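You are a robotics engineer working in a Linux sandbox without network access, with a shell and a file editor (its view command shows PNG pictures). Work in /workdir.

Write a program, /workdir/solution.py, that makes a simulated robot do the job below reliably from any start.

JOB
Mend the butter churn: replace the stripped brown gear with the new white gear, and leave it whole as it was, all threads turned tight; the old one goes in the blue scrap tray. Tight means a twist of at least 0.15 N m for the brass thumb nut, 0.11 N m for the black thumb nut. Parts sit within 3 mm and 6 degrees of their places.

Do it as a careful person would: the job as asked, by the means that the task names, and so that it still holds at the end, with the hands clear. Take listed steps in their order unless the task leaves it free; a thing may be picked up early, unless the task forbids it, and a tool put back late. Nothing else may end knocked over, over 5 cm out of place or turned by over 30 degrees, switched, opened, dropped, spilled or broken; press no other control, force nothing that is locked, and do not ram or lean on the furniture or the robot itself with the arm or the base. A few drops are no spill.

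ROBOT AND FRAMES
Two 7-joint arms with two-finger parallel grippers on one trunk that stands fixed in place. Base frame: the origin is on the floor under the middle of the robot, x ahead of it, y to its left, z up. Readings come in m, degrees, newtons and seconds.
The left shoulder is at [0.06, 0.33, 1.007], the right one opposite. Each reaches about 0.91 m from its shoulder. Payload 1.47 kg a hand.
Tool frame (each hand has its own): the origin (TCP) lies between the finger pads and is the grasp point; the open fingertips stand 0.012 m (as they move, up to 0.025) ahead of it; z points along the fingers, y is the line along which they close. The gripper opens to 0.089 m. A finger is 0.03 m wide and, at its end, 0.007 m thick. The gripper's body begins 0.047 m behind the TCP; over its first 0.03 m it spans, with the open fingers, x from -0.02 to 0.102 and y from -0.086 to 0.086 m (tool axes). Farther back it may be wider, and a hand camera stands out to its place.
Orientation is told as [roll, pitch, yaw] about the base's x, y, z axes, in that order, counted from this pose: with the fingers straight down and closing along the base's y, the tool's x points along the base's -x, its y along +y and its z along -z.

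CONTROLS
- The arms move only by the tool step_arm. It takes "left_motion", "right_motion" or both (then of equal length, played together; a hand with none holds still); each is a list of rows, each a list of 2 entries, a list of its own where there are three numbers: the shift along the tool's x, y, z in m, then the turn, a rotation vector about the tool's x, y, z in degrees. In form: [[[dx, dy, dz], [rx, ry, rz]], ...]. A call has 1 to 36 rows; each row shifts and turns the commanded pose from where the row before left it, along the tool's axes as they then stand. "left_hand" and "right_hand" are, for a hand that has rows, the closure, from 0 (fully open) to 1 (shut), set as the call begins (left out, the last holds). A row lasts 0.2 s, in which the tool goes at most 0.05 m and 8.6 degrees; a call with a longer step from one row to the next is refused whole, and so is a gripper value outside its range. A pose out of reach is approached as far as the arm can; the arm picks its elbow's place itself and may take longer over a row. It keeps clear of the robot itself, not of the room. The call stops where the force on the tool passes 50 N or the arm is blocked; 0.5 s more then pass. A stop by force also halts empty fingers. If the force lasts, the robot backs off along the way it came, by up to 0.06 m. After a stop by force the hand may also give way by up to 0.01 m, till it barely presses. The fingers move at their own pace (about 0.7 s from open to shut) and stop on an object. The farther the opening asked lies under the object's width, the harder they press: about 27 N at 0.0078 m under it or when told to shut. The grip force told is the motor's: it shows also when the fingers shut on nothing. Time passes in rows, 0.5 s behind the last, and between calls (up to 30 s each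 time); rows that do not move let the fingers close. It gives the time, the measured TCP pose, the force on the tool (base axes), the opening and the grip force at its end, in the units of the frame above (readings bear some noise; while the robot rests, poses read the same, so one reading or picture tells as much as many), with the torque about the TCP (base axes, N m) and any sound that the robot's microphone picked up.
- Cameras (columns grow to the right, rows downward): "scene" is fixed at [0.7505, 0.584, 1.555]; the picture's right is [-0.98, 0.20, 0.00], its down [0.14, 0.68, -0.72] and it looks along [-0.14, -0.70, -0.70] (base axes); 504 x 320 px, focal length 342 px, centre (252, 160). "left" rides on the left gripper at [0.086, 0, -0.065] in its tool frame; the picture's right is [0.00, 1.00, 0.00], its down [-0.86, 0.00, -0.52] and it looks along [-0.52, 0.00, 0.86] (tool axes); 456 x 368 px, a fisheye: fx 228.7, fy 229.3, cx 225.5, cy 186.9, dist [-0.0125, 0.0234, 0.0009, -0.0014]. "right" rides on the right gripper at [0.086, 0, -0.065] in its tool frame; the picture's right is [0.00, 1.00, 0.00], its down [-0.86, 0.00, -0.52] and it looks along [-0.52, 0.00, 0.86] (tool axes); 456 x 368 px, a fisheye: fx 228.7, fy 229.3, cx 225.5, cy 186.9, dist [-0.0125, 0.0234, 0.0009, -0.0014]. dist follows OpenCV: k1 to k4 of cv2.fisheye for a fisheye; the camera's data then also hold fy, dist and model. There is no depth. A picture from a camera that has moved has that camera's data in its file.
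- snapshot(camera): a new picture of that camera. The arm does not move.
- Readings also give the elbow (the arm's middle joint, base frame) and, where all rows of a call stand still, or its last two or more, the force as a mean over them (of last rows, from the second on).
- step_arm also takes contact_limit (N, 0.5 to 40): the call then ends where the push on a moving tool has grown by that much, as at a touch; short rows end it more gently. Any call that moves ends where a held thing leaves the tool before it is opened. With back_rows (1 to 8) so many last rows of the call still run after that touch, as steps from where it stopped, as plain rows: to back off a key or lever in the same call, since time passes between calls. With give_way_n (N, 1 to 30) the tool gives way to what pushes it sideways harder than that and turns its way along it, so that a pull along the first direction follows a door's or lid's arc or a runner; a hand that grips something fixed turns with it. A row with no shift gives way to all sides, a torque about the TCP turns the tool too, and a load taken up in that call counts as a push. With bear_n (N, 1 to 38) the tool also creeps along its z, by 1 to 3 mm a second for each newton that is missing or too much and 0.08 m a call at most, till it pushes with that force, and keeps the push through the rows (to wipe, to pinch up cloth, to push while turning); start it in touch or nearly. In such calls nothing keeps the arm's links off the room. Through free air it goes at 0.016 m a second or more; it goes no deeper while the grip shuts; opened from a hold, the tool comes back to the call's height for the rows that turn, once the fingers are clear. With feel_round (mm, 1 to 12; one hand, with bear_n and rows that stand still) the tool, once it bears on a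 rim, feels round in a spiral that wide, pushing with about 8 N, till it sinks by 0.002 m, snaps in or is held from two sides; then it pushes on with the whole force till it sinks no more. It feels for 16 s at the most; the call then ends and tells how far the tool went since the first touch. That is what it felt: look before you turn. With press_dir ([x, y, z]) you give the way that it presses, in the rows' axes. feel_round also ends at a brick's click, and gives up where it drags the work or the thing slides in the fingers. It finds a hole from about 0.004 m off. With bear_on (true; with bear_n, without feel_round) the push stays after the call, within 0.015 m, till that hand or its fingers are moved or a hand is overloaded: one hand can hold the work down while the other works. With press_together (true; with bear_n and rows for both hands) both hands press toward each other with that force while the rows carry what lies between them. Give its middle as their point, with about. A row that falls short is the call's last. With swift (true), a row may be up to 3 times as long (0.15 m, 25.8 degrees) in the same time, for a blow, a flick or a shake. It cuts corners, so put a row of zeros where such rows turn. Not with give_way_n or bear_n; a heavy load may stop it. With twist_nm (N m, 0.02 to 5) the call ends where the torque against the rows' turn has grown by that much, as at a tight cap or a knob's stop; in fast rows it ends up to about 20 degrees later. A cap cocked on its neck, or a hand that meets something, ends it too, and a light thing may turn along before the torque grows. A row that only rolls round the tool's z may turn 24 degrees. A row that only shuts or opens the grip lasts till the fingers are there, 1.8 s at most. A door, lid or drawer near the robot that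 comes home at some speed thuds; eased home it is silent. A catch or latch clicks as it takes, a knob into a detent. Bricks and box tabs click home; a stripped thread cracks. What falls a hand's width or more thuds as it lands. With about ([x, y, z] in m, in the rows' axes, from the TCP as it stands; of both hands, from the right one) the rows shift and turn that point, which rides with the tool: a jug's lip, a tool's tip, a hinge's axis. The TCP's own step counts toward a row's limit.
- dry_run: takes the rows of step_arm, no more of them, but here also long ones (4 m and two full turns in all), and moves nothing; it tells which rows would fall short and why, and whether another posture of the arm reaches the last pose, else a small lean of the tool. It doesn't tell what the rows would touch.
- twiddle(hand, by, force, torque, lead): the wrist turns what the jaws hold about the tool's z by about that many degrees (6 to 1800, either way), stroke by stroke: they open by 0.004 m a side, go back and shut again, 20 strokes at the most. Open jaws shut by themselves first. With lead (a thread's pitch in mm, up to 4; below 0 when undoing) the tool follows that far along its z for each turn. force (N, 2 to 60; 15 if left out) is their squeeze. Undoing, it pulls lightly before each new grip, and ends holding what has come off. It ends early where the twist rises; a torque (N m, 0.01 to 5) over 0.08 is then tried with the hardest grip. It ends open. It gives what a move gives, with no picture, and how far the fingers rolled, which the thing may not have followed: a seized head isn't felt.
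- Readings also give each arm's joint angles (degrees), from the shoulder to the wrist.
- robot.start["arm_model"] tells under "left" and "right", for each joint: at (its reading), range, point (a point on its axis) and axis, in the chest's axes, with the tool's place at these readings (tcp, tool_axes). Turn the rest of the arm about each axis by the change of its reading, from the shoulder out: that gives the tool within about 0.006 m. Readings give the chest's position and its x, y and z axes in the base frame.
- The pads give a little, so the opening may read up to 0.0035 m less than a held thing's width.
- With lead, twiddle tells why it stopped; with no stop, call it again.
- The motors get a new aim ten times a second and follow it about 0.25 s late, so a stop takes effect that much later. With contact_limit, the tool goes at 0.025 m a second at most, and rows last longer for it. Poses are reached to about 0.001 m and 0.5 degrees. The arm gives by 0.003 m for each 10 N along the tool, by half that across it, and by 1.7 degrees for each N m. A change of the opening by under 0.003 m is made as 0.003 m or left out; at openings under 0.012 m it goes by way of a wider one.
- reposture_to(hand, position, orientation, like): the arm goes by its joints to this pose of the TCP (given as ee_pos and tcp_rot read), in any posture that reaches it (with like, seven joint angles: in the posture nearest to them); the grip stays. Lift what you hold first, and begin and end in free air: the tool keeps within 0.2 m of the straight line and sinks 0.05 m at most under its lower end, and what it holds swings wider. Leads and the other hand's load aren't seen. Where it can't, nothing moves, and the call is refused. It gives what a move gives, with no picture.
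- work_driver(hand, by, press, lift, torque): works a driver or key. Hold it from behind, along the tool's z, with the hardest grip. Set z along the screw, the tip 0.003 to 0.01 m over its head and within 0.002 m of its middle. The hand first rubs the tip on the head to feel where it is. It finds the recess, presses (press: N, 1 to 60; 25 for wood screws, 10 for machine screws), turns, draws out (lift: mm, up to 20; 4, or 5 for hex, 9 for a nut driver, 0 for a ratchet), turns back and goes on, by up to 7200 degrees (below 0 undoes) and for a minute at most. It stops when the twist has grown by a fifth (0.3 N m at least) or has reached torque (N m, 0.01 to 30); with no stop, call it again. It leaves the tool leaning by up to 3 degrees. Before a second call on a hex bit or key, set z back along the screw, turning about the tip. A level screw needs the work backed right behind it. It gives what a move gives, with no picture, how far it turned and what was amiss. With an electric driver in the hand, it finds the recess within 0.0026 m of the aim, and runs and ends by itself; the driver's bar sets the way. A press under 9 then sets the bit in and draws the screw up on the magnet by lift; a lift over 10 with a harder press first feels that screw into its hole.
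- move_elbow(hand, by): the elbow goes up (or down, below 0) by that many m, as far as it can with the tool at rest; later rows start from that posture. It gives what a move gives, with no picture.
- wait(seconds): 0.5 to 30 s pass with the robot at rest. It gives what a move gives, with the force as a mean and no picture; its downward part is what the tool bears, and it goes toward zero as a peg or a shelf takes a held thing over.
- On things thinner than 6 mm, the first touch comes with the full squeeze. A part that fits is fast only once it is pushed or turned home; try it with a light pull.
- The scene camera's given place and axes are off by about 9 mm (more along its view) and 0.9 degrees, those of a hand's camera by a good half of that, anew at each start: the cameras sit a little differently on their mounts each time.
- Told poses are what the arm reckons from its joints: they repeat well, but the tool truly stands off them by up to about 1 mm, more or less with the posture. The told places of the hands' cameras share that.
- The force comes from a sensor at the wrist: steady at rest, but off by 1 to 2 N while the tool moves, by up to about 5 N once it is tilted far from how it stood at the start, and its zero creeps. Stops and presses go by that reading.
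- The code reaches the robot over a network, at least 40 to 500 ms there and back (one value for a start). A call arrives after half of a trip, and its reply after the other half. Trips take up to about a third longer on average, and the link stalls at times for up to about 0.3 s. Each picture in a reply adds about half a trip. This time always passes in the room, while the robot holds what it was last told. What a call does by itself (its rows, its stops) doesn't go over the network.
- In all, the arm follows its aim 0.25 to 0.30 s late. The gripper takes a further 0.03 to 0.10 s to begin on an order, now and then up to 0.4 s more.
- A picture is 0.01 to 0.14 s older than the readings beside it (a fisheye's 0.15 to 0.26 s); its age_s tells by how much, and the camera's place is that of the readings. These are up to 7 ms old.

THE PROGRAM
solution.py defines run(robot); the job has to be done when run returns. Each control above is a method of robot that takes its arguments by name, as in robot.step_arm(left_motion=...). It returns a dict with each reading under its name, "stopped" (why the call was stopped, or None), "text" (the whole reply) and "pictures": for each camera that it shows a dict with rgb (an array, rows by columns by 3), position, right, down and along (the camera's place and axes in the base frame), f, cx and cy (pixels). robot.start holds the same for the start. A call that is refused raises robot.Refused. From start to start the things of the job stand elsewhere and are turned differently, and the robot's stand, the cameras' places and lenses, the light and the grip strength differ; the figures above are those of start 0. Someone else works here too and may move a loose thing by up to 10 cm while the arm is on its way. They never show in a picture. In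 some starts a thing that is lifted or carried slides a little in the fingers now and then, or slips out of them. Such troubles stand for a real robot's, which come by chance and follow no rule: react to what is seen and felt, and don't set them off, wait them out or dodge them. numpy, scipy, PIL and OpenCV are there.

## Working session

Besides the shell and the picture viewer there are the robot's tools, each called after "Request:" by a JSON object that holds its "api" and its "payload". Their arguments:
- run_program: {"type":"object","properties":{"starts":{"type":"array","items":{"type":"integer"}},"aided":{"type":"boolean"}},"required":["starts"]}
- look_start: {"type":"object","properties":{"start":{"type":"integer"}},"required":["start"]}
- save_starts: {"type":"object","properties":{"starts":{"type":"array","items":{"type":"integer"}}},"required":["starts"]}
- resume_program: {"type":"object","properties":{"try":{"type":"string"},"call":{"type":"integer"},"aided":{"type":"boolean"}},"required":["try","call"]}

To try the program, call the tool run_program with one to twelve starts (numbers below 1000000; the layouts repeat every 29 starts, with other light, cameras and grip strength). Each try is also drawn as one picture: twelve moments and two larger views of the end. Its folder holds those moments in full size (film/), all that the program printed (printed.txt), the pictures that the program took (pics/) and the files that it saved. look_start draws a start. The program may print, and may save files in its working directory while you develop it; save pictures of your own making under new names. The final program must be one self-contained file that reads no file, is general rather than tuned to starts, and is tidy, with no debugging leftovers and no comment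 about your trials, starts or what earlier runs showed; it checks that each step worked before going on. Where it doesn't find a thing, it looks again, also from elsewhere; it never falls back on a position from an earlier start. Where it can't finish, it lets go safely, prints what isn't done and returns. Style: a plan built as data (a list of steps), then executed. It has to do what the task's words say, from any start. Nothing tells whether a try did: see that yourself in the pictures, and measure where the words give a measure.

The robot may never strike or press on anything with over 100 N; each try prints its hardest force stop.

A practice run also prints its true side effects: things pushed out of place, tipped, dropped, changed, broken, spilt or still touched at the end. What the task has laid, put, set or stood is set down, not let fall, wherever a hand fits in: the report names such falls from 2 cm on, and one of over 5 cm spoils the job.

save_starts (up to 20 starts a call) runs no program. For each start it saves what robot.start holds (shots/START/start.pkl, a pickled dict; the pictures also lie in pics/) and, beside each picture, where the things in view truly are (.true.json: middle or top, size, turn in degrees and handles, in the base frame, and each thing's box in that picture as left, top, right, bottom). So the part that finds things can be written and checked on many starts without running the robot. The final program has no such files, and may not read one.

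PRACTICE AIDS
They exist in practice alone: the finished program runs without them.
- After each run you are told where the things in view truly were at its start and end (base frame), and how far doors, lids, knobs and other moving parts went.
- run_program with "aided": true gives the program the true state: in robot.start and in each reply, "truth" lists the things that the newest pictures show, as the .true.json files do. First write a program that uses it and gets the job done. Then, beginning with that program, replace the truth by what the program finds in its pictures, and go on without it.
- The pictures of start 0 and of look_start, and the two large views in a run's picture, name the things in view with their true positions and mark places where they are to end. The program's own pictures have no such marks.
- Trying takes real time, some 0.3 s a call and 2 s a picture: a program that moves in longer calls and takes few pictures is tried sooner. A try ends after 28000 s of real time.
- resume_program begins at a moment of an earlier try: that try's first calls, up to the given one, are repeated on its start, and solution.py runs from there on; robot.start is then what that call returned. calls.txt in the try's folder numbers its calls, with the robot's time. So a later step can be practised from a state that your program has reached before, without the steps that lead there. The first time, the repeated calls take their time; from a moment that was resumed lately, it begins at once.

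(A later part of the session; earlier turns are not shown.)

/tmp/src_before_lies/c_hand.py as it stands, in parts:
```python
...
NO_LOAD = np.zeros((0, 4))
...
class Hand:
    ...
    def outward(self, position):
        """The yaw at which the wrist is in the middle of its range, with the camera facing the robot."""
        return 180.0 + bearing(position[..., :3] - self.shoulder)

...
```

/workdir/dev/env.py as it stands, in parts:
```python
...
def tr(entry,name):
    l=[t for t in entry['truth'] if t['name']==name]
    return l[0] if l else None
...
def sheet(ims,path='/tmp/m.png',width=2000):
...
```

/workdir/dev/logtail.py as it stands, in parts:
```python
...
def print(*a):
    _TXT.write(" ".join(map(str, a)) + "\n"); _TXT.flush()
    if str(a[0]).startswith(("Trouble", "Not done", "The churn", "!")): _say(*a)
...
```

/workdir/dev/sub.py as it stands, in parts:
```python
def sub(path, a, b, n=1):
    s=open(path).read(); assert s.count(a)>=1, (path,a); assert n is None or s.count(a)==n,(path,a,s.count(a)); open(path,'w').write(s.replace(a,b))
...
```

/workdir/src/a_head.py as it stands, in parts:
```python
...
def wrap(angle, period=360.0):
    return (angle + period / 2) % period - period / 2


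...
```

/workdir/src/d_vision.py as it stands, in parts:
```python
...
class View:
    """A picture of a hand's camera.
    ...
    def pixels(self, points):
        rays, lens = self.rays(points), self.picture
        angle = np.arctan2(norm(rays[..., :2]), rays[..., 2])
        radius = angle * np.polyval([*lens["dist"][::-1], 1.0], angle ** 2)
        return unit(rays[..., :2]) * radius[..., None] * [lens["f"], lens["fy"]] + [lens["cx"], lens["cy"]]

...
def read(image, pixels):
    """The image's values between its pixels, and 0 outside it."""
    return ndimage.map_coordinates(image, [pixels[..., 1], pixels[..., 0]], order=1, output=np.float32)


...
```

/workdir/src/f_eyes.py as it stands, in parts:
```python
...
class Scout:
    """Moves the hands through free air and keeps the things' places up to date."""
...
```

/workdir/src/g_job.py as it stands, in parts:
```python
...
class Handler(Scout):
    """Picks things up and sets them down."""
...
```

```bash
cd /workdir && for s in 94 90 92 93 87 88; do echo "--- $s"; grep -n -B3 -A3 "! drop" runs/038_start$s/trace.txt | cut -c1-170 | grep -E "drop|snap|wait|Trouble|grip" | head -24; grep -E "^== step" runs/038_start$s/trace.txt | uniq | tr '\n' ';' | cut -c1-400; echo; done
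```

```text
--- 94
118-#78 t187 r lay_aside>put>grip 1r {'right_hand': 1.0} p[ 0.6237 -0.397   0.9845] r[   0.     0.3 -174.2] F[0.2 0.  0. ] T[0.   0.03 0.  ] w0.0 j3 2.5 
119:! drop black nut from [ 0.633 -0.38   0.963] off seat 0.129 to ([0.642, -0.383, 0.752], 87)
120-#81 t191 r put>check>grip 1r {'right_hand': 0.42567567567567566} p[ 0.6237 -0.397   0.9845] r[   0.     0.3 -174.2] F[0.1 0.  0.1] T[0.   0.02 0.  ] w0.0512 j3 2.5 
122-Trouble at 'take off the black nut': the black nut has slipped out of the right hand
148-#95 t217 r lay_aside>put>grip 1r {'right_hand': 1.0} p[ 0.6908 -0.3769  0.9032] r[  -0.2    0.  -136.6] F[-0.5  0.1  0.1] T[-0.02 -0.08  0.  ] w0.0 j3 7.1 
149:! drop crank from [ 0.682 -0.347  0.914] off seat 0.078 to ([0.814, -0.288, 0.753], 90)
150-#98 t221 r put>check>grip 1r {'right_hand': 0.3693693693693695} p[ 0.6908 -0.3769  0.9032] r[  -0.2    0.  -136.6] F[-0.3  0.1  0. ] T[-0.02 -0.04  0.  ] w0.0561 j3 7
152-Trouble at 'take off the crank': the crank has slipped out of the right hand
267-#187 t433 r lay_aside>put>grip 1r {'right_hand': 1.0} p[ 0.6809 -0.1739  1.0079] r[  -0.1    0.  -166.8] F[0.  0.  0.1] T[-0.01  0.01  0.  ] w0.0 j3 4.7 
268:! drop brown gear from [ 0.69  -0.219  0.982] off seat 0.054 to ([1.028, -0.456, 0.756], 107)
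269-#190 t437 r put>check>grip 1r {'right_hand': 0.4763513513513514} p[ 0.6809 -0.1739  1.0078] r[  -0.1    0.  -166.8] F[-0.1 -0.1  0.1] T[ 0.   -0.01  0.  ] w0.0473 j3 
271-Trouble at 'put the brown gear in the tray': the brown gear has slipped out of the right hand
== step 0 get_ready ();== step 1 survey ();== step 2 take_measure ();== step 3 remove ('black nut',);== step 4 remove ('crank',);== step 5 remove ('brass nut',);== step 6 remove ('cover',);== step 7 scrap ('brown gear',);

--- 90
120-#80 t187 r lay_aside>put>grip 1r {'right_hand': 1.0} p[ 0.6045 -0.2334  1.0173] r[ -0.1   0.  -65.4] F[0.4 0.3 0.6] T[-0.04  0.06  0.  ] w0.0 j3 20.0 
121:! drop black nut from [ 0.613 -0.215  0.995] off seat 0.037 to ([0.559, -0.283, 0.752], 87)
122-#83 t191 r put>check>grip 1r {'right_hand': 0.42567567567567566} p[ 0.6046 -0.2334  1.0172] r[ -0.1   0.  -65.4] F[0.2 0.4 0.5] T[-0.06  0.04  0.  ] w0.0513 j3 20.0 
124-Trouble at 'take off the black nut': the black nut has slipped out of the right hand
278-#196 t460 l scrap>put>grip 1r {'left_hand': 1.0} p[0.6917 0.1595 0.8217] r[   0.    14.9 -177.1] F[-0.5  0.4 -0.1] T[-0.04 -0.09 -0.02] w0.0 j3 -4.8 
279:! drop brown gear from [0.654 0.129 0.772] off seat 0.312 to ([0.648, 0.142, 0.77], 0)
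280-#199 t464 l put>check>grip 1r {'left_hand': 0.4763513513513514} p[0.6917 0.1595 0.8218] r[   0.    14.9 -177.1] F[-0.4  0.5 -0.2] T[-0.06 -0.08 -0.02] w0.0464 j3 -4.8
282-Trouble at 'put the brown gear in the tray': the brown gear has slipped out of the left hand
312-#217 t498 l scrap>put>grip 1r {'left_hand': 1.0} p[0.711  0.1836 0.8317] r[  -0.2   15.  -178.8] F[-0.6  0.2 -0.4] T[-0.02 -0.12 -0.01] w0.0 j3 -10.9 
313:! drop brown gear from [0.671 0.158 0.773] off seat 0.342 to ([0.676, 0.159, 0.77], 0)
314-#220 t502 l put>check>grip 1r {'left_hand': 0.4763513513513514} p[0.711  0.1837 0.8317] r[  -0.2   15.  -178.8] F[-0.4  0.5 -0.2] T[-0.04 -0.09 -0.02] w0.0467 j3 -10.
316-Trouble at 'put the brown gear in the tray': the brown gear has slipped out of the left hand
364-#250 t560 r lay_aside>put>grip 1r {'right_hand': 1.0} p[ 0.7495 -0.2126  0.8426] r[  0.    7.9 165.9] F[1.  0.8 0.3] T[-0.12  0.15 -0.04] w0.0 j3 5.7 
365:! drop white gear from [ 0.752 -0.165  0.807] off seat 0.124 to ([0.809, -0.064, 0.756], 108)
366-#253 t564 r put>check>grip 1r {'right_hand': 0.4763513513513514} p[ 0.7495 -0.2125  0.8426] r[  0.1   7.9 165.9] F[ 0.8  0.8 -0.1] T[-0.13  0.11 -0.04] w0.0467 j3 5.7
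368-Trouble at 'fit the white gear': the white gear has slipped out of the right hand
== step 0 get_ready ();== step 1 survey ();== step 2 take_measure ();== step 3 remove ('black nut',);== step 4 remove ('crank',);== step 5 remove ('brass nut',);== step 6 remove ('cover',);== step 7 scrap ('brown gear',);== step 8 install ('white gear',);

--- 92
134-#88 t223 r lay_aside>put>grip 1r {'right_hand': 1.0} p[ 0.6708 -0.5052  0.7954] r[  0.1   0.4 160.1] F[ 0.  -0.3 -0.2] T[ 0.04 -0.02 -0.01] w0.0 j3 -4.7 
135:! drop crank from [ 0.668 -0.498  0.773] off seat 0.253 to ([0.666, -0.498, 0.762], 0)
136-#91 t227 r put>check>grip 1r {'right_hand': 0.3693693693693695} p[ 0.6708 -0.5051  0.7954] r[  0.1   0.4 160.1] F[-0.2 -0.4 -0.3] T[ 0.06 -0.03 -0.01] w0.0565 j3 -4.7
138-Trouble at 'take off the crank': the crank has slipped out of the right hand
282-#200 t494 l scrap>put>grip 1r {'left_hand': 1.0} p[0.6875 0.139  0.8309] r[  -0.1    4.6 -141.1] F[ 0.5 -0.2  0.1] T[0.03 0.07 0.01] w0.0 j3 -11.0 
283:! drop brown gear from [0.666 0.119 0.785] off seat 0.365 to ([0.655, 0.112, 0.77], 0)
284-#203 t499 l put>check>grip 1r {'left_hand': 0.4763513513513514} p[0.6875 0.139  0.8309] r[  -0.2    4.6 -141.1] F[ 0.3 -0.2  0.1] T[0.03 0.05 0.01] w0.0464 j3 -11.0 
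286-Trouble at 'put the brown gear in the tray': the brown gear has slipped out of the left hand
316-#221 t534 l scrap>put>grip 1r {'left_hand': 1.0} p[0.7272 0.1764 0.8301] r[  -0.1   16.  -133.5] F[ 0.5 -0.4  0.1] T[0.06 0.09 0.03] w0.0 j3 -27.6 
317:! drop brown gear from [0.692 0.145 0.784] off seat 0.393 to ([0.615, 0.125, 0.756], 108)
318-#224 t538 l put>check>grip 1r {'left_hand': 0.4763513513513514} p[0.7272 0.1764 0.8301] r[  -0.1   16.  -133.5] F[ 0.2 -0.2  0. ] T[0.04 0.04 0.03] w0.0472 j3 -27.6 
320-Trouble at 'put the brown gear in the tray': the brown gear has slipped out of the left hand
== step 0 get_ready ();== step 1 survey ();== step 2 take_measure ();== step 3 remove ('black nut',);== step 4 remove ('crank',);== step 5 remove ('brass nut',);== step 6 remove ('cover',);== step 7 scrap ('brown gear',);

--- 93
120-#80 t185 r lay_aside>put>grip 1r {'right_hand': 1.0} p[ 0.5623 -0.3198  0.8681] r[  -0.2    0.2 -136.5] F[0.2 0.  0. ] T[0.   0.04 0.  ] w0.0 j3 12.2 
121:! drop black nut from [ 0.578 -0.312  0.865] off seat 0.134 to ([0.587, -0.319, 0.748], 0)
122-#83 t189 r put>check>grip 1r {'right_hand': 0.42567567567567566} p[ 0.5624 -0.3198  0.8681] r[  -0.2    0.2 -136.5] F[0.3 0.2 0.1] T[-0.02  0.06  0.  ] w0.0508 j3 12.
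124-Trouble at 'take off the black nut': the black nut has slipped out of the right hand
150-#97 t214 r lay_aside>put>grip 1r {'right_hand': 1.0} p[ 0.5997 -0.1501  0.8941] r[  -0.1    0.1 -124.8] F[0.  0.1 0.2] T[-0.02  0.01 -0.01] w0.0 j3 21.5 
151:! drop crank from [ 0.618 -0.183  0.899] off seat 0.115 to ([0.657, -0.068, 0.751], 160)
152-#100 t218 r put>check>grip 1r {'right_hand': 0.3693693693693695} p[ 0.5997 -0.1501  0.8941] r[  -0.1    0.1 -124.8] F[0.2 0.1 0.1] T[-0.02  0.05 -0.01] w0.0556 j3 21.
154-Trouble at 'take off the crank': the crank has slipped out of the right hand
268-#190 t423 r lay_aside>put>grip 1r {'right_hand': 1.0} p[ 0.6392 -0.1715  0.982 ] r[  -0.2   -0.1 -165.9] F[ 0.9 -0.1  0. ] T[-0.01  0.13 -0.02] w0.0 j3 4.8 
269:! drop brown gear from [ 0.65  -0.214  0.958] off seat 0.07 to ([0.601, -0.254, 0.756], 108)
270-#193 t427 r put>check>grip 1r {'right_hand': 0.4763513513513514} p[ 0.6392 -0.1715  0.982 ] r[  -0.2   -0.1 -165.9] F[ 0.8 -0.3  0. ] T[ 0.02  0.13 -0.02] w0.046 j3 4
272-Trouble at 'put the brown gear in the tray': the brown gear has slipped out of the right hand
== step 0 get_ready ();== step 1 survey ();== step 2 take_measure ();== step 3 remove ('black nut',);== step 4 remove ('crank',);== step 5 remove ('brass nut',);== step 6 remove ('cover',);== step 7 scrap ('brown gear',);

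--- 87
134-#88 t209 r lay_aside>put>grip 1r {'right_hand': 1.0} p[ 0.685  -0.4295  0.7969] r[   0.1    0.2 -170.1] F[ 0.2 -0.1  0. ] T[ 0.02  0.03 -0.01] w0.0 j3 1.2 
135:! drop crank from [ 0.676 -0.429  0.784] off seat 0.191 to ([0.678, -0.417, 0.762], 0)
136-#91 t213 r put>check>grip 1r {'right_hand': 0.3693693693693695} p[ 0.685  -0.4295  0.7968] r[   0.1    0.2 -170.1] F[0.2 0.  0.1] T[ 0.01  0.04 -0.01] w0.056 j3 1.2 
138-Trouble at 'take off the crank': the crank has slipped out of the right hand
257-#186 t432 r scrap>put>grip 1r {'right_hand': 1.0} p[0.6172 0.1232 0.8314] r[   0.     7.9 -143.1] F[ 0.3 -0.5  0. ] T[ 0.08  0.04 -0.01] w0.0 j3 11.5 
258:! drop brown gear from [0.613 0.074 0.786] off seat 0.324 to ([0.605, 0.106, 0.772], 70)
259-#189 t435 r put>check>grip 1r {'right_hand': 0.4763513513513514} p[0.6172 0.1232 0.8314] r[   0.     7.9 -143.1] F[ 0.4 -0.6  0. ] T[ 0.1   0.06 -0.01] w0.0464 j3 11.
261-Trouble at 'put the brown gear in the tray': the brown gear has slipped out of the right hand
== step 0 get_ready ();== step 1 survey ();== step 2 take_measure ();== step 3 remove ('black nut',);== step 4 remove ('crank',);== step 5 remove ('brass nut',);== step 6 remove ('cover',);== step 7 scrap ('brown gear',);

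--- 88
118-#78 t190 r lay_aside>put>grip 1r {'right_hand': 1.0} p[ 0.6363 -0.27    1.0184] r[  0.1   0.2 -67.6] F[0. 0. 0.] T[0.01 0.   0.01] w0.0 j3 21.6 
119:! drop black nut from [ 0.642 -0.259  0.997] off seat 0.056 to ([0.681, -0.426, 0.752], 87)
120-#81 t194 r put>check>grip 1r {'right_hand': 0.42567567567567566} p[ 0.6363 -0.27    1.0184] r[  0.1   0.2 -67.6] F[0.2 0.3 0. ] T[-0.03  0.02  0.01] w0.0511 j3 21.6 
122-Trouble at 'take off the black nut': the black nut has slipped out of the right hand
274-#192 t465 l scrap>put>grip 1r {'left_hand': 1.0} p[0.647  0.1751 0.832 ] r[  0.1   0.2 153.7] F[ 0.8 -0.4  0.3] T[0.06 0.13 0.  ] w0.0 j3 -1.7 
275:! drop brown gear from [0.635 0.13  0.786] off seat 0.369 to ([0.637, 0.124, 0.77], 0)
276-#195 t469 l put>check>grip 1r {'left_hand': 0.4763513513513514} p[0.647  0.1751 0.8319] r[  0.1   0.2 153.7] F[ 0.7 -0.3  0.2] T[0.05 0.12 0.  ] w0.0464 j3 -1.7 
278-Trouble at 'put the brown gear in the tray': the brown gear has slipped out of the left hand
308-#213 t504 l scrap>put>grip 1r {'left_hand': 1.0} p[0.6502 0.1802 0.8317] r[  0.1   0.2 163.7] F[ 0.3 -0.2 -0.3] T[0.04 0.06 0.  ] w0.0 j3 -2.3 
309:! drop brown gear from [0.64  0.132 0.786] off seat 0.37 to ([0.638, 0.137, 0.77], 0)
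310-#216 t508 l put>check>grip 1r {'left_hand': 0.4763513513513514} p[0.6502 0.18   0.8318] r[  0.1   0.2 163.7] F[ 0.7 -0.2  0. ] T[0.04 0.12 0.  ] w0.0464 j3 -2.3 
312-Trouble at 'put the brown gear in the tray': the brown gear has slipped out of the left hand
359-#245 t560 l lay_aside>put>grip 1r {'left_hand': 1.0} p[0.6829 0.0975 0.8219] r[ -0.2  16.1 146.4] F[1.2 0.1 0. ] T[-0.01  0.2  -0.02] w0.0 j3 5.2 
360:! drop white gear from [0.731 0.1   0.772] off seat 0.336 to ([0.727, 0.091, 0.77], 0)
361-#248 t564 l put>check>grip 1r {'left_hand': 0.4763513513513514} p[0.6829 0.0975 0.8219] r[ -0.2  16.1 146.4] F[1.2 0.3 0. ] T[-0.03  0.19 -0.01] w0.0464 j3 5.2 
363-Trouble at 'fit the white gear': the white gear has slipped out of the left hand
388-#264 t596 l lay_aside>put>grip 1r {'left_hand': 1.0} p[0.6256 0.0952 0.8266] r[  0.    0.  149.7] F[ 0.7  0.  -0.1] T[ 0.01  0.12 -0.01] w0.0 j3 8.1 
389:! drop white gear from [0.643 0.095 0.778] off seat 0.333 to ([0.626, 0.105, 0.77], 0)
390-#267 t601 l put>check>grip 1r {'left_hand': 0.4763513513513514} p[0.6256 0.0952 0.8267] r[  0.    0.  149.7] F[0.8 0.  0. ] T[ 0.01  0.14 -0.01] w0.0472 j3 8.1 
392-Trouble at 'fit the white gear': the white gear has slipped out of the left hand
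== step 0 get_ready ();== step 1 survey ();== step 2 take_measure ();== step 3 remove ('black nut',);== step 4 remove ('crank',);== step 5 remove ('brass nut',);== step 6 remove ('cover',);== step 7 scrap ('brown gear',);== step 8 install ('white gear',);
```

```bash
cd /workdir && cat dev/env.py dev/fake.py | head -150; cat dev/tr.sh; cat dev/sub.py
```

```text
import pickle,sys,time,glob,os
exec(''.join(open(f).read() for f in sorted(glob.glob('/workdir/src/*.py'))))
np.set_printoptions(precision=4,suppress=True,linewidth=200)
def tr(entry,name):
    l=[t for t in entry['truth'] if t['name']==name]
    return l[0] if l else None
def draw(view,marks,place,span=1.5,scale=4,pad=12):
    e=edges(view,marks,place,span)
    px=view.pixels(e[:,:3]@yawed(place[3]).T+place[:3])
    if len(px)==0: return np.zeros((50,50,3),'u1')
    lo=np.maximum(px.min(0).astype(int)-pad,0); hi=px.max(0).astype(int)+pad
    im=cv2.resize(np.ascontiguousarray(view.picture['rgb'][lo[1]:hi[1],lo[0]:hi[0],::-1]),None,fx=scale,fy=scale,interpolation=cv2.INTER_CUBIC)
    for p,q,w in zip(px,e[:,3:5],e[:,7]):
        cv2.circle(im,tuple(((p-lo+0.5)*scale*16).astype(int)),20,(0,255,0),-1,cv2.LINE_AA,4)
        if w>0.3: cv2.circle(im,tuple(((q-lo+0.5)*scale*16).astype(int)),14,(255,0,0),-1,cv2.LINE_AA,4)
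    return im
def sheet(ims,path='/tmp/m.png',width=2000):
    rows=[[]]
    for im in ims:
        if sum(i.shape[1] for i in rows[-1])+im.shape[1]>width and rows[-1]: rows.append([])
        rows[-1].append(im)
    H=sum(max(i.shape[0] for i in r) for r in rows); W=np.zeros((H,max(sum(i.shape[1] for i in r) for r in rows),3),'u1'); y=0
    for r in rows:
        x=0
        for i in r: W[y:y+i.shape[0],x:x+i.shape[1]]=i; x+=i.shape[1]
        y+=max(i.shape[0] for i in r)
    cv2.imwrite(path,W)
def logs(pattern='02[456]_start*'):
    for d in sorted(glob.glob('/workdir/runs/'+pattern)):
        yield d.split('start')[-1], pickle.load(open(d+'/log.pkl','rb'))
def true_place(log,name):
    """place of a thing from the first entry that lists it"""
    for e in log:
        if name=='churn':
            a,b=tr(e,'brass thumb nut'),tr(e,'black thumb nut')
            if a and b: return np.r_[(np.array(a['centre'][:2])+b['centre'][:2])/2,0.74,a['yaw']]
        elif tr(e,name): t=tr(e,name); return np.r_[(t.get('centre') or t['top'])[:2],0.74,t['yaw']]
def top_view(job,label='',k=2.6,extra=()):
    r=job.room; im=np.full(r.open.shape+(3,),255,'u1'); im[r.inland>0]=(170,205,225); im[r.open<0]=(150,150,150)
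    im=cv2.resize(im,None,fx=k,fy=k,interpolation=cv2.INTER_NEAREST)
    P=lambda p: (((p[...,:2]-MAP_LOW)/CELL+0.5)*k)[...,::-1].astype(np.int32)
    col={'churn':(0,0,200),'tray':(200,80,0),'white gear':(255,255,255),'brown gear':(0,80,140),'cover':(0,0,255),'crank':(90,90,90),'brass nut':(0,190,230),'black nut':(0,0,0)}
    for t in job.things.values():
        if t.where!='churn':
            for so in t.solids:
                q=P(placed(so.outline(0.004)[0],t.place)); cv2.fillPoly(im,[q],col[t.name]); cv2.polylines(im,[q],True,(0,0,0))
    for h in (job.left,job.right):
        cv2.circle(im,tuple(map(int,P(h.shoulder))),int(0.72/CELL*k),(0,160,0)); cv2.circle(im,tuple(map(int,P(h.aim))),4,(255,0,255),-1)
    for p in extra: cv2.circle(im,tuple(map(int,P(p))),2,(0,120,0),-1)
    im=np.ascontiguousarray(im[int(30*k):int(185*k),int(55*k):int(305*k)][::-1,::-1]); cv2.putText(im,label,(5,20),0,0.6,(0,0,0),2); return im
class _Start:
    def __init__(self,start): self.start=start
def job_at(run,step,cls=None,robot=None):
    n,S=pickle.load(open(f'/workdir/runs/{run}/ckpt.pkl','rb'))[step]; d=pickle.load(open(f'/workdir/runs/{run}/log.pkl','rb'))
    job=(cls or Job)((robot or _Start)(d['start'])); vars(job).update(S['job']); vars(job.room).update(S['room'])
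    for n,s in S['things'].items():
        for k in ('where','place'): setattr(job.things[n],k,s[k])
    for side in ('left','right'):
        h=getattr(job,side); vars(h).update(S[side]); h.held=h.held and job.things[h.held]
    return job,d['log']
# kinematic stand-in for the robot: tests the planner on the logged tables
exec(open('/workdir/dev/env.py').read())
import copy, traceback
class Refused(Exception): pass
class Fake:
    Refused=Refused
    def __init__(self,start):
        self.start=start; self.calls=0; self.rows=0; self.job=None; self.reply=dict(start,stopped=None,text='')
    def set(self,side,pos,axes):
        self.reply=dict(self.reply); self.reply[side+'_ee_pos']=list(pos)
        self.reply[side+'_tcp_rot']=list(Rotation.from_matrix(axes@FINGERS_DOWN).as_euler('xyz',degrees=True))
    def get(self,side):
        return np.array(self.reply[side+'_ee_pos']),Rotation.from_euler('xyz',self.reply[side+'_tcp_rot'],degrees=True).as_matrix()@FINGERS_DOWN
    def reposture_to(self,hand,position,orientation,like):
        self.set(hand,position,Rotation.from_euler('xyz',orientation,degrees=True).as_matrix()@FINGERS_DOWN); return self.reply
    def step_arm(self,**k):
        side='left' if 'left_motion' in k else 'right'; pos,axes=self.get(side); self.calls+=1; roll=0
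        for s,r in k[side+'_motion']:
            pos=pos+axes@s; axes=axes@turned(np.array(r)); self.rows+=1; roll+=r[2]
        self.set(side,pos,axes)
        j=list(self.reply[side+'_joint angles']); j[6]+=roll*(1 if side=='right' else -1); self.reply[side+'_joint angles']=j
        if side+'_hand' in k: self.reply[side+'_gripper_width']=(1-k[side+'_hand'])*FULL_OPENING
        return self.reply
def _feel(self,dz,force,step=0.003):
    over={'put':0.008,'insert':0.007}.get(sys._getframe(1).f_code.co_name,0)
    self.move(shifted(self.aim,dz=dz+over)); return over>0
Hand.feel=_feel
class FakeJob(Job):
    notes=None
    def seize(self,hand,thing): hand.grip(thing.width)
    def locate(self,hand,thing,yaw=None,height=0.19):
        for _ in range(2):
            points=placed(np.vstack([m.solid.shell(0.012) for m in self.marks(thing) if m.edge]),thing.place)
            self.go(hand,self.room.viewpoint(hand,thing,points,hand.outward(thing.place) if yaw is None else yaw,height),settle=1)
            if thing.name not in self.moves: break
            self.note(thing,self.moves.pop(thing.name))
    def calibrate(self,hand,thing,free=None):
        for turn,height in ((0,0.3),(-80,0.19),(0,0.17),(80,0.19)): self.locate(hand,thing,hand.outward(thing.place)+turn,height)
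        hand.calibrated=True
    def in_place(self,hand,thing): return True
    def read_crank(self,view): pass
    def feel_top(self,nut,doubt=0.012):
        h=self.right; top=point_of(self.seat_of(nut),z=nut.height+0.025+doubt); self.go(h,tool_pose(top,h.wrist_yaw(top,h.aim[3])),opening=0.0,ignore=[nut]); return 0.0
    def start_thread(self,nut): pass
    def unscrew(self,nut,turns): self.right.roll(self.right.outward(self.right.aim)+WRIST_RANGE)
    def screw_down(self,nut): self.right.roll(self.right.outward(self.right.aim)+30)
    def square_gear(self): pass
    def shift_churn(self,place):
        if norm(place-self.churn.place)>0.01: self.notes.append(f'churn{(place-self.churn.place)[[0,1,3]]}')
        Job.shift_churn(self,place)
    def pick(self,way,thing):
        room=self.grasp(way,thing)[1]
        Job.pick(self,way,thing)
        if way!=self.upright or room<0.012: self.notes.append(f'{thing.name[:5]}:{way.hand.side[0]}{way.tilt:.0f}{"+"*bool(way.back)}/{room*1000:.0f}')
_cache={}
def fake_job(s,d):
    L=d['log']; robot=Fake(d['start']); job=FakeJob(robot); job.notes=[]; job.moves={}
    job.get_ready()
    job.room.table_z=L[3]['table_z']
    for n,t in (('churn','churn'),('tray','churn scrap'),('white gear','new white gear')):
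        p=true_place(L,t); job.note(job.things[n],p if p is not None else L[-1]['things'][n][1])
    job.room.map_table([View(e['pic'],np.zeros(7)) for e in L[:3]]); job.room.table_z=0.74
    job.right.move(tool_pose(np.array([0.57,0.11,1.147]),180.0,30.0))
    return job
def play(s,d,verbose=False,prep=None):
    job=fake_job(s,d); t=time.time()
    if prep: prep(job)
    try:
        title='calibrate'; job.calibrate(job.right,job.churn)
        for title,step,*a in PLAN[3:]: getattr(FakeJob,step.__name__)(job,*a)
        r='ok'
    except Trouble as e:
        r=f'FAIL {title}: {e}'
        if verbose: traceback.print_exc()
    return job,f'{s} L{int(s)%29} {r} {job.notes} rows {job.robot.rows} {time.time()-t:.0f}s'
if __name__=='__main__' and len(sys.argv)>1:
    for s,d in logs():
        if sys.argv[1]=='all' or s in sys.argv[1:] or sys.argv[1]==f'%{int(s)%2}': print(play(s,d,len(sys.argv)==2 and sys.argv[1].isdigit())[1],flush=True)
#!/bin/bash
# tr.sh RUN FROM_STEP [TO_STEP]
f=/workdir/runs/$1/trace.txt
sed -n "/== step $2 /,/== step ${3:-99} /p" $f | sed -E 's/right_hand|left_hand/h/; s/(0\.[0-9]{2})[0-9]{4,}/\1/g; s/ +/ /g; s/\[ /[/g; s/contact_limit/cl/; s/give_way_n/gw/; s/stopped in row/STOP/' | awk '/ snap /{print substr($0,1,'${W:-60}'); next} {print substr($0,1,210)}'
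def sub(path, a, b, n=1):
    s=open(path).read(); assert s.count(a)>=1, (path,a); assert n is None or s.count(a)==n,(path,a,s.count(a)); open(path,'w').write(s.replace(a,b))
def between(path, a, b, new):
    s=open(path).read(); i=s.index(a); k=s.index(b,i+1) if b else len(s); open(path,'w').write(s[:i]+new+s[k:])
A,B,C,D,E,F,G,H=['/workdir/src/'+n+'.py' for n in 'a_head b_things c_hand d_vision e_room f_eyes g_job h_run'.split()]
```

```bash
cd /workdir && cat > dev/resume2.py <<'EOF'
"""usage: resume2.py RUNDIR STEP CALL THING X Y [LAST]: like resume.py, for a moment at which THING has been lost at X, Y"""
import sys, subprocess
run, step, call, thing, x, y = sys.argv[1:7]
subprocess.run(["python3", "/workdir/dev/resume.py", run, step, *sys.argv[7:]], capture_output=True)
open("/tmp/res.py", "a").write(f'''
_N0 = {call}
_init3 = Scout.__init__
def _losing(self, robot):
    _init3(self, robot)
    for h in (self.left, self.right):
        h.reply = robot.start; h.held, h.load = None, NO_LOAD
        h.aim = h.rest.copy(); p = h.pose; h.aim[3] = h.outward(p); h.aim = h.pose
    t = self.things["{thing}"]; t.where, t.place = "lost", np.array([{x}, {y}, 0.9, 0.0])
Scout.__init__ = _losing
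''')
EOF
sed -n 119,123p runs/038_start94/trace.txt | cut -c1-200
python3 dev/resume2.py 038_start94 3 82 "black nut" 0.633 -0.38 4 && python3 dev/build.py src/*.py dev/logtail.py /tmp/res.py; cat dev/build.py
```

```text
! drop black nut from [ 0.633 -0.38   0.963] off seat 0.129 to ([0.642, -0.383, 0.752], 87)
#81 t191 r put>check>grip 1r {'right_hand': 0.42567567567567566} p[ 0.6237 -0.397   0.9845] r[   0.     0.3 -174.2] F[0.1 0.  0.1] T[0.   0.02 0.  ] w0.0512 j3 2.5 
#82 t193 r check>feel>move 6r {'contact_limit': 5} p[ 0.6233 -0.397   1.015 ] r[   0.     0.3 -174.2] F[-0.2  0.1  0. ] T[-0.01 -0.02  0.  ] w0.0512 j3 2.5 
Trouble at 'take off the black nut': the black nut has slipped out of the right hand
#83 t195 r locate>go>move 8r {} p[ 0.5386 -0.3858  0.8724] r[ -0.3   0.3 173.3] F[-0.1  0.  -0.2] T[ 0.   -0.01  0.  ] w0.0512 j3 1.2 
1690 lines
import sys,glob
parts=sys.argv[1:]
src=''.join(open(f).read().rstrip('\n')+'\n\n\n' for f in parts).rstrip('\n')+'\n'
open('/workdir/solution.py','w').write(src)
compile(src,'solution.py','exec'); print(len(src.splitlines()),'lines')
```

Request:
{"api": "resume_program", "payload": {"try": "038_start94", "call": 82, "aided": true}}

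```text
start 94: the program ran to its end; ended at 241 s after 22 calls; force stops 0; side effects: none; picture: runs/039_start94/film.png
truly, at the start (base frame, m): butter churn middle [0.682, -0.209, 0.855], turned -72.0 degrees; new white gear middle [0.868, -0.075, 0.77], turned 40.0 degrees; gear cover middle [0.694, -0.246, 0.917], turned -72.0 degrees; churn crank middle [0.712, -0.3, 0.963], turned -72.0 degrees; brass thumb nut middle [0.682, -0.21, 0.929], turned -72.0 degrees; black thumb nut middle [0.702, -0.27, 0.969], turned -72.0 degrees; stripped brown gear middle [0.702, -0.27, 0.93], turned -72.0 degrees; churn scrap top [0.679, 0.186, 0.744], turned -117.0 degrees
truly, at the end (base frame, m): butter churn middle [0.682, -0.209, 0.855], turned -72.0 degrees; new white gear middle [0.868, -0.075, 0.77], turned 40.0 degrees; gear cover middle [0.694, -0.246, 0.917], turned -72.0 degrees; churn crank middle [0.7, -0.46, 0.762], turned -179.0 degrees; brass thumb nut middle [0.682, -0.21, 0.929], turned -72.0 degrees; black thumb nut middle [0.644, -0.409, 0.748], turned -170.0 degrees; stripped brown gear middle [0.702, -0.27, 0.93], turned -71.0 degrees; churn scrap top [0.679, 0.186, 0.744], turned -117.0 degrees; butter churn leaflet middle [1.057, -0.152, 0.873], turned -89.0 degrees
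The churn is mended.
```

```bash
cd /workdir && sed -E 's/right_hand|left_hand/h/; s/ +/ /g' runs/039_start94/trace.txt | cut -c1-230 | head -40
```

```text
#83 t196 r locate>go>move 9r {} p[ 0.5471 -0.3718 0.8434] r[ 0. -0.3 175.3] F[-0.1 0. 0. ] T[-0.01 -0.01 0. ] w0.0512 j3 1.8 
#84 snap 0 retrieve>lie_of>locate>snap [buttec [0.682 -0.209 0.855] -72 0] [whiteg [0.868 -0.075 0.77] 40 0] [gearc [0.694 -0.246 0.917] -72 0] [churnc [0.712 -0.301 0.963] -71 4] [thumbn [0.682 -0.21 0.929] -71 0] [thumbn [0.642 
 search 0.75 [ 0.641 -0.384 0.7402 0. ]
 fit 0.72 [ 0.6408 -0.3849 0.7402 0. ] 
 note black nut [ 0.6408 -0.3849 0.7402 0. ]
 search 0.75 [ 0.6408 -0.3849 0.7402 0. ]
lie (np.float32(0.8281136), Lie(tip=90.0, spin=0.0, grip=(0.0, 0.0, 0.008)), array([ 0.6405, -0.3843, 0.7402, 90. ]))
#85 t199 r come_down>go>move 13r {'h': 0.3130630630630631} p[ 0.6427 -0.397 0.8181] r[ -0.2 -15.1 102.1] F[-0.1 -0.2 -0.3] T[ 0.03 -0.01 0. ] w0.0611 j3 -5.4 
#86 t202 r tip_back>come_down>move 12r {'contact_limit': 5} p[ 0.6401 -0.384 0.7697] r[ -0.2 -15.1 102.2] F[-0.2 -0.5 -0.3] T[ 0.07 -0.02 -0.01] w0.0611 j3 -4.5 
#87 t204 r retrieve>tip_back>grip 1r {'h': 1.0} p[ 0.6404 -0.3839 0.7698] r[ 0.2 -15. 102.1] F[-0.3 -0.5 0. ] T[ 0.05 -0.01 0. ] w0.0252 j3 -4.7 
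#88 t205 r retrieve>tip_back>move 4r {} p[ 0.6409 -0.3843 0.8101] r[ 0.1 -15. 102.1] F[-0.1 -0.4 -0.2] T[ 0.05 -0.01 -0.01] w0.0252 j3 -5.3 
#89 t209 r put>go>move 14r {} p[ 0.639 -0.4149 0.816 ] r[ 0.3 59.8 170.3] F[-0.3 0.1 -0.7] T[-0.03 -0.08 0.01] w0.0252 j3 16.0 
#90 t212 r put>feel>move 14r {'contact_limit': 3} p[ 0.6395 -0.4147 0.766 ] r[ 0.3 59.8 170.2] F[ 0.1 -0.1 0.2] T[-0.01 -0.02 0.01] w0.0252 j3 14.3 stopped in row 14 (right hand): the force on the tool changed by as mu
#91 t213 r put>release>grip 1r {'h': 0.42342342342342354} p[ 0.6395 -0.4147 0.7659] r[ 0.3 59.8 170.3] F[ 0.2 0.2 -0.2] T[-0.03 -0.01 -0.02] w0.0508 j3 14.3 
#92 t214 r put>release>move 2r {} p[ 0.6009 -0.4084 0.7889] r[ 0.3 59.8 170.2] F[ 0.2 0.1 -0.3] T[-0.03 -0.02 -0.01] w0.0508 j3 15.0 
#93 t217 r locate>go>move 11r {} p[ 0.5547 -0.402 0.8433] r[ 0. 0.2 171.6] F[-0.1 0.3 -0.1] T[-0.04 -0.01 0. ] w0.0508 j3 -31.7 
#94 snap 1 retrieve>lie_of>locate>snap [buttec [0.682 -0.209 0.855] -72 0] [whiteg [0.868 -0.075 0.77] 40 0] [gearc [0.694 -0.246 0.917] -72 0] [churnc [0.712 -0.301 0.963] -71 4] [thumbn [0.682 -0.21 0.929] -71 0] [thumbn [0.644 
 search 0.94 [ 0.6439 -0.4108 0.7402 0. ]
 fit 0.87 [ 0.6436 -0.4103 0.7402 0. ] 
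 note black nut [ 0.6436 -0.4103 0.7402 0. ]
 search 0.95 [ 0.6436 -0.4103 0.7402 0. ]
hole 0.99633723
== step 3 remove ('black nut',)
== step 4 remove ('crank',)
#95 t220 r locate>go>move 11r {} p[ 0.6204 -0.2635 1.042 ] r[ 0.3 -0.1 -162.1] F[ 0.1 0.4 -0.3] T[-0.06 0.02 0. ] w0.0508 j3 -23.8 
#96 snap 2 take_off>read_crank>locate>snap [buttec [0.682 -0.209 0.855] -72 0] [whiteg [0.868 -0.075 0.77] 40 0] [gearc [0.694 -0.246 0.917] -72 0] [churnc [0.712 -0.301 0.963] -71 4] [thumbn [0.682 -0.21 0.929] -71 0] [thumbn [0.
 search 0.7 [ 0.692 -0.2433 0.7402 287.7954]
 fit 0.92 [ 0.6921 -0.2415 0.7402 287.7298] 
 note churn [ 0.6921 -0.2415 0.7402 287.7298]
 search 0.87 [ 0.6997 -0.2715 0.9422 290. ]
 fit 0.68 [ 0.7017 -0.2715 0.9422 287.8873] 
#97 t225 r come_down>go>move 15r {'h': 0.3693693693693695} p[ 0.7019 -0.2717 1.0089] r[ -0.2 0.1 -72.2] F[-0.2 0.5 0. ] T[-0.08 -0.02 0. ] w0.0561 j3 -10.8 
#98 t227 r take_off>come_down>move 9r {'contact_limit': 5} p[ 0.7018 -0.2715 0.9703] r[ -0.2 0.1 -72.2] F[-0.1 -0.2 0.2] T[ 0.02 -0.01 0.01] w0.0561 j3 -10.4 
#99 t229 r take_off>seize>comply 6r {'give_way_n': 1, 'h': 1.0} p[ 0.7019 -0.2715 0.9699] r[ -0.2 0.1 -72.2] F[ 0. -0.3 0.2] T[0.05 0.01 0. ] w0.03 j3 -10.4 
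#100 t232 r take_off>feel>move 9r {'contact_limit': 8} p[ 0.7017 -0.2712 1.0134] r[ -0.3 0.1 -72.2] F[-0.2 0.2 -1. ] T[-0.02 -0.02 0. ] w0.03 j3 -10.0 
#101 t236 r put>go>move 17r {} p[ 0.7311 -0.4604 0.7967] r[ 0.2 0.3 -179.8] F[-0.1 0.1 -0.7] T[-0.02 -0.03 0. ] w0.03 j3 -25.4 
#102 t239 r put>feel>move 10r {'contact_limit': 3} p[ 0.7308 -0.4604 0.7683] r[ 0.2 0. -179.8] F[-0.3 0.1 -0.3] T[-0.03 -0.06 0. ] w0.03 j3 -24.5 stopped in row 10 (right hand): the force on the tool changed by as mu
#103 t240 r put>release>grip 1r {'h': 0.3693693693693695} p[ 0.731 -0.4604 0.7686] r[ 0.2 0. -179.8] F[-0.7 -0.1 0.1] T[ 0. -0.11 0. ] w0.0561 j3 -24.5 
#104 t241 r put>release>move 2r {} p[ 0.7306 -0.4592 0.8238] r[ 0.2 0. -179.8] F[ 0.1 0.6 -0.6] T[-0.08 0.01 0.01] w0.0561 j3 -25.2 
The churn is mended.
```

```bash
cd /workdir && cat > /tmp/a.py <<'EOF'
exec(open('/workdir/dev/env.py').read())
d=pickle.load(open('runs/039_start94/log.pkl','rb'))
ims=[]
for e in d['log'][:2]:
    t=tr(e,'black thumb nut'); print(t)
    v=View(e['pic'],e['mount']); c=v.pixels(np.array(t['centre'])).astype(int)
    ims.append(cv2.resize(np.ascontiguousarray(e['pic']['rgb'][c[1]-40:c[1]+40,c[0]-40:c[0]+40,::-1]),None,fx=6,fy=6,interpolation=cv2.INTER_CUBIC))
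sheet(ims)
EOF
python3 /tmp/a.py
```

```text
{'name': 'black thumb nut', 'centre': [0.642, -0.383, 0.752], 'size': [0.025, 0.025, 0.016], 'yaw': 175.0, 'tilt': 87, 'foot_top_z': [0.736, 0.768]}
{'name': 'black thumb nut', 'centre': [0.644, -0.409, 0.748], 'size': [0.025, 0.025, 0.016], 'yaw': -170.0, 'tilt': 0, 'foot_top_z': [0.74, 0.756]}
```

View /tmp/m.png

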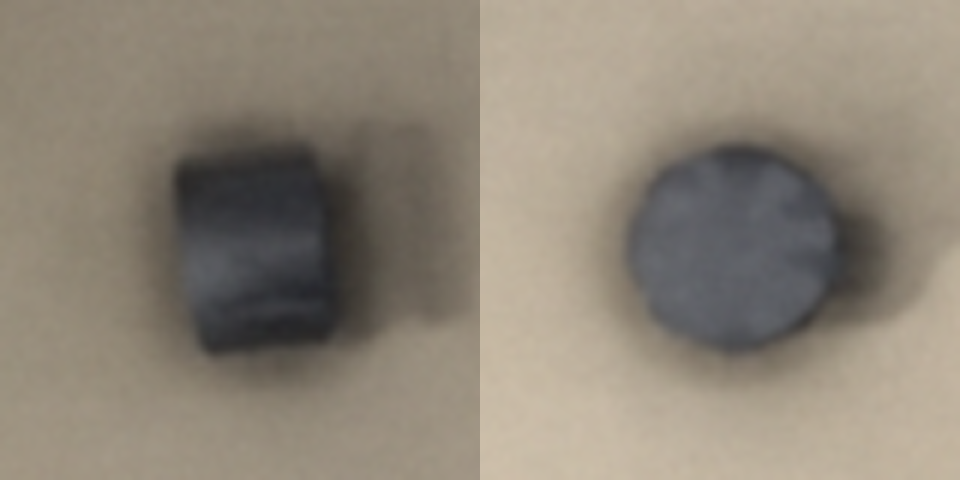

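```bash
cd /workdir && cat > /tmp/flip.py <<'EOF'
_bl = best_lie
_FLIP = [1]
def best_lie(view, thing, ground):
    lie, place = _bl(view, thing, ground)
    if _FLIP and thing.pitch:
        _FLIP.pop(); place = place + [0, 0, 0, 180.0]
    return lie, place
EOF
python3 - <<'EOF'
exec(open('/workdir/dev/sub.py').read())
print(open(G).read().count("top + wrap(place[3] - top, 180.0)"))
EOF
cat > /tmp/flip.py <<'EOF'
_tb = Handler.tip_back
_FLIP = [1]
def _flipping(self, thing, place):
    if _FLIP and thing.pitch:
        _FLIP.pop(); place = place + [0, 0, 0, 180.0]
    return _tb(self, thing, place)
Handler.tip_back = _flipping
EOF
python3 dev/resume2.py 038_start94 3 82 "black nut" 0.633 -0.38 3 && python3 dev/build.py src/*.py dev/logtail.py /tmp/res.py /tmp/flip.py
```

```text
1
1699 lines
```

Request:
{"api": "resume_program", "payload": {"try": "038_start94", "call": 82, "aided": true}}

```text
start 94: the program ran to its end; ended at 282 s after 44 calls; force stops 0; side effects: none; picture: runs/040_start94/film.png
truly, at the start (base frame, m): butter churn middle [0.682, -0.209, 0.855], turned -72.0 degrees; new white gear middle [0.868, -0.075, 0.77], turned 40.0 degrees; gear cover middle [0.694, -0.246, 0.917], turned -72.0 degrees; churn crank middle [0.712, -0.3, 0.963], turned -72.0 degrees; brass thumb nut middle [0.682, -0.21, 0.929], turned -72.0 degrees; black thumb nut middle [0.702, -0.27, 0.969], turned -72.0 degrees; stripped brown gear middle [0.702, -0.27, 0.93], turned -72.0 degrees; churn scrap top [0.679, 0.186, 0.744], turned -117.0 degrees
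truly, at the end (base frame, m): butter churn middle [0.682, -0.209, 0.855], turned -72.0 degrees; new white gear middle [0.868, -0.075, 0.77], turned 40.0 degrees; gear cover middle [0.694, -0.246, 0.917], turned -72.0 degrees; churn crank middle [0.712, -0.301, 0.963], turned -71.0 degrees; brass thumb nut middle [0.682, -0.21, 0.929], turned -71.0 degrees; black thumb nut middle [0.68, -0.417, 0.748], turned -55.0 degrees; stripped brown gear middle [0.702, -0.27, 0.93], turned -71.0 degrees; churn scrap top [0.679, 0.186, 0.744], turned -117.0 degrees
The churn is mended.
```

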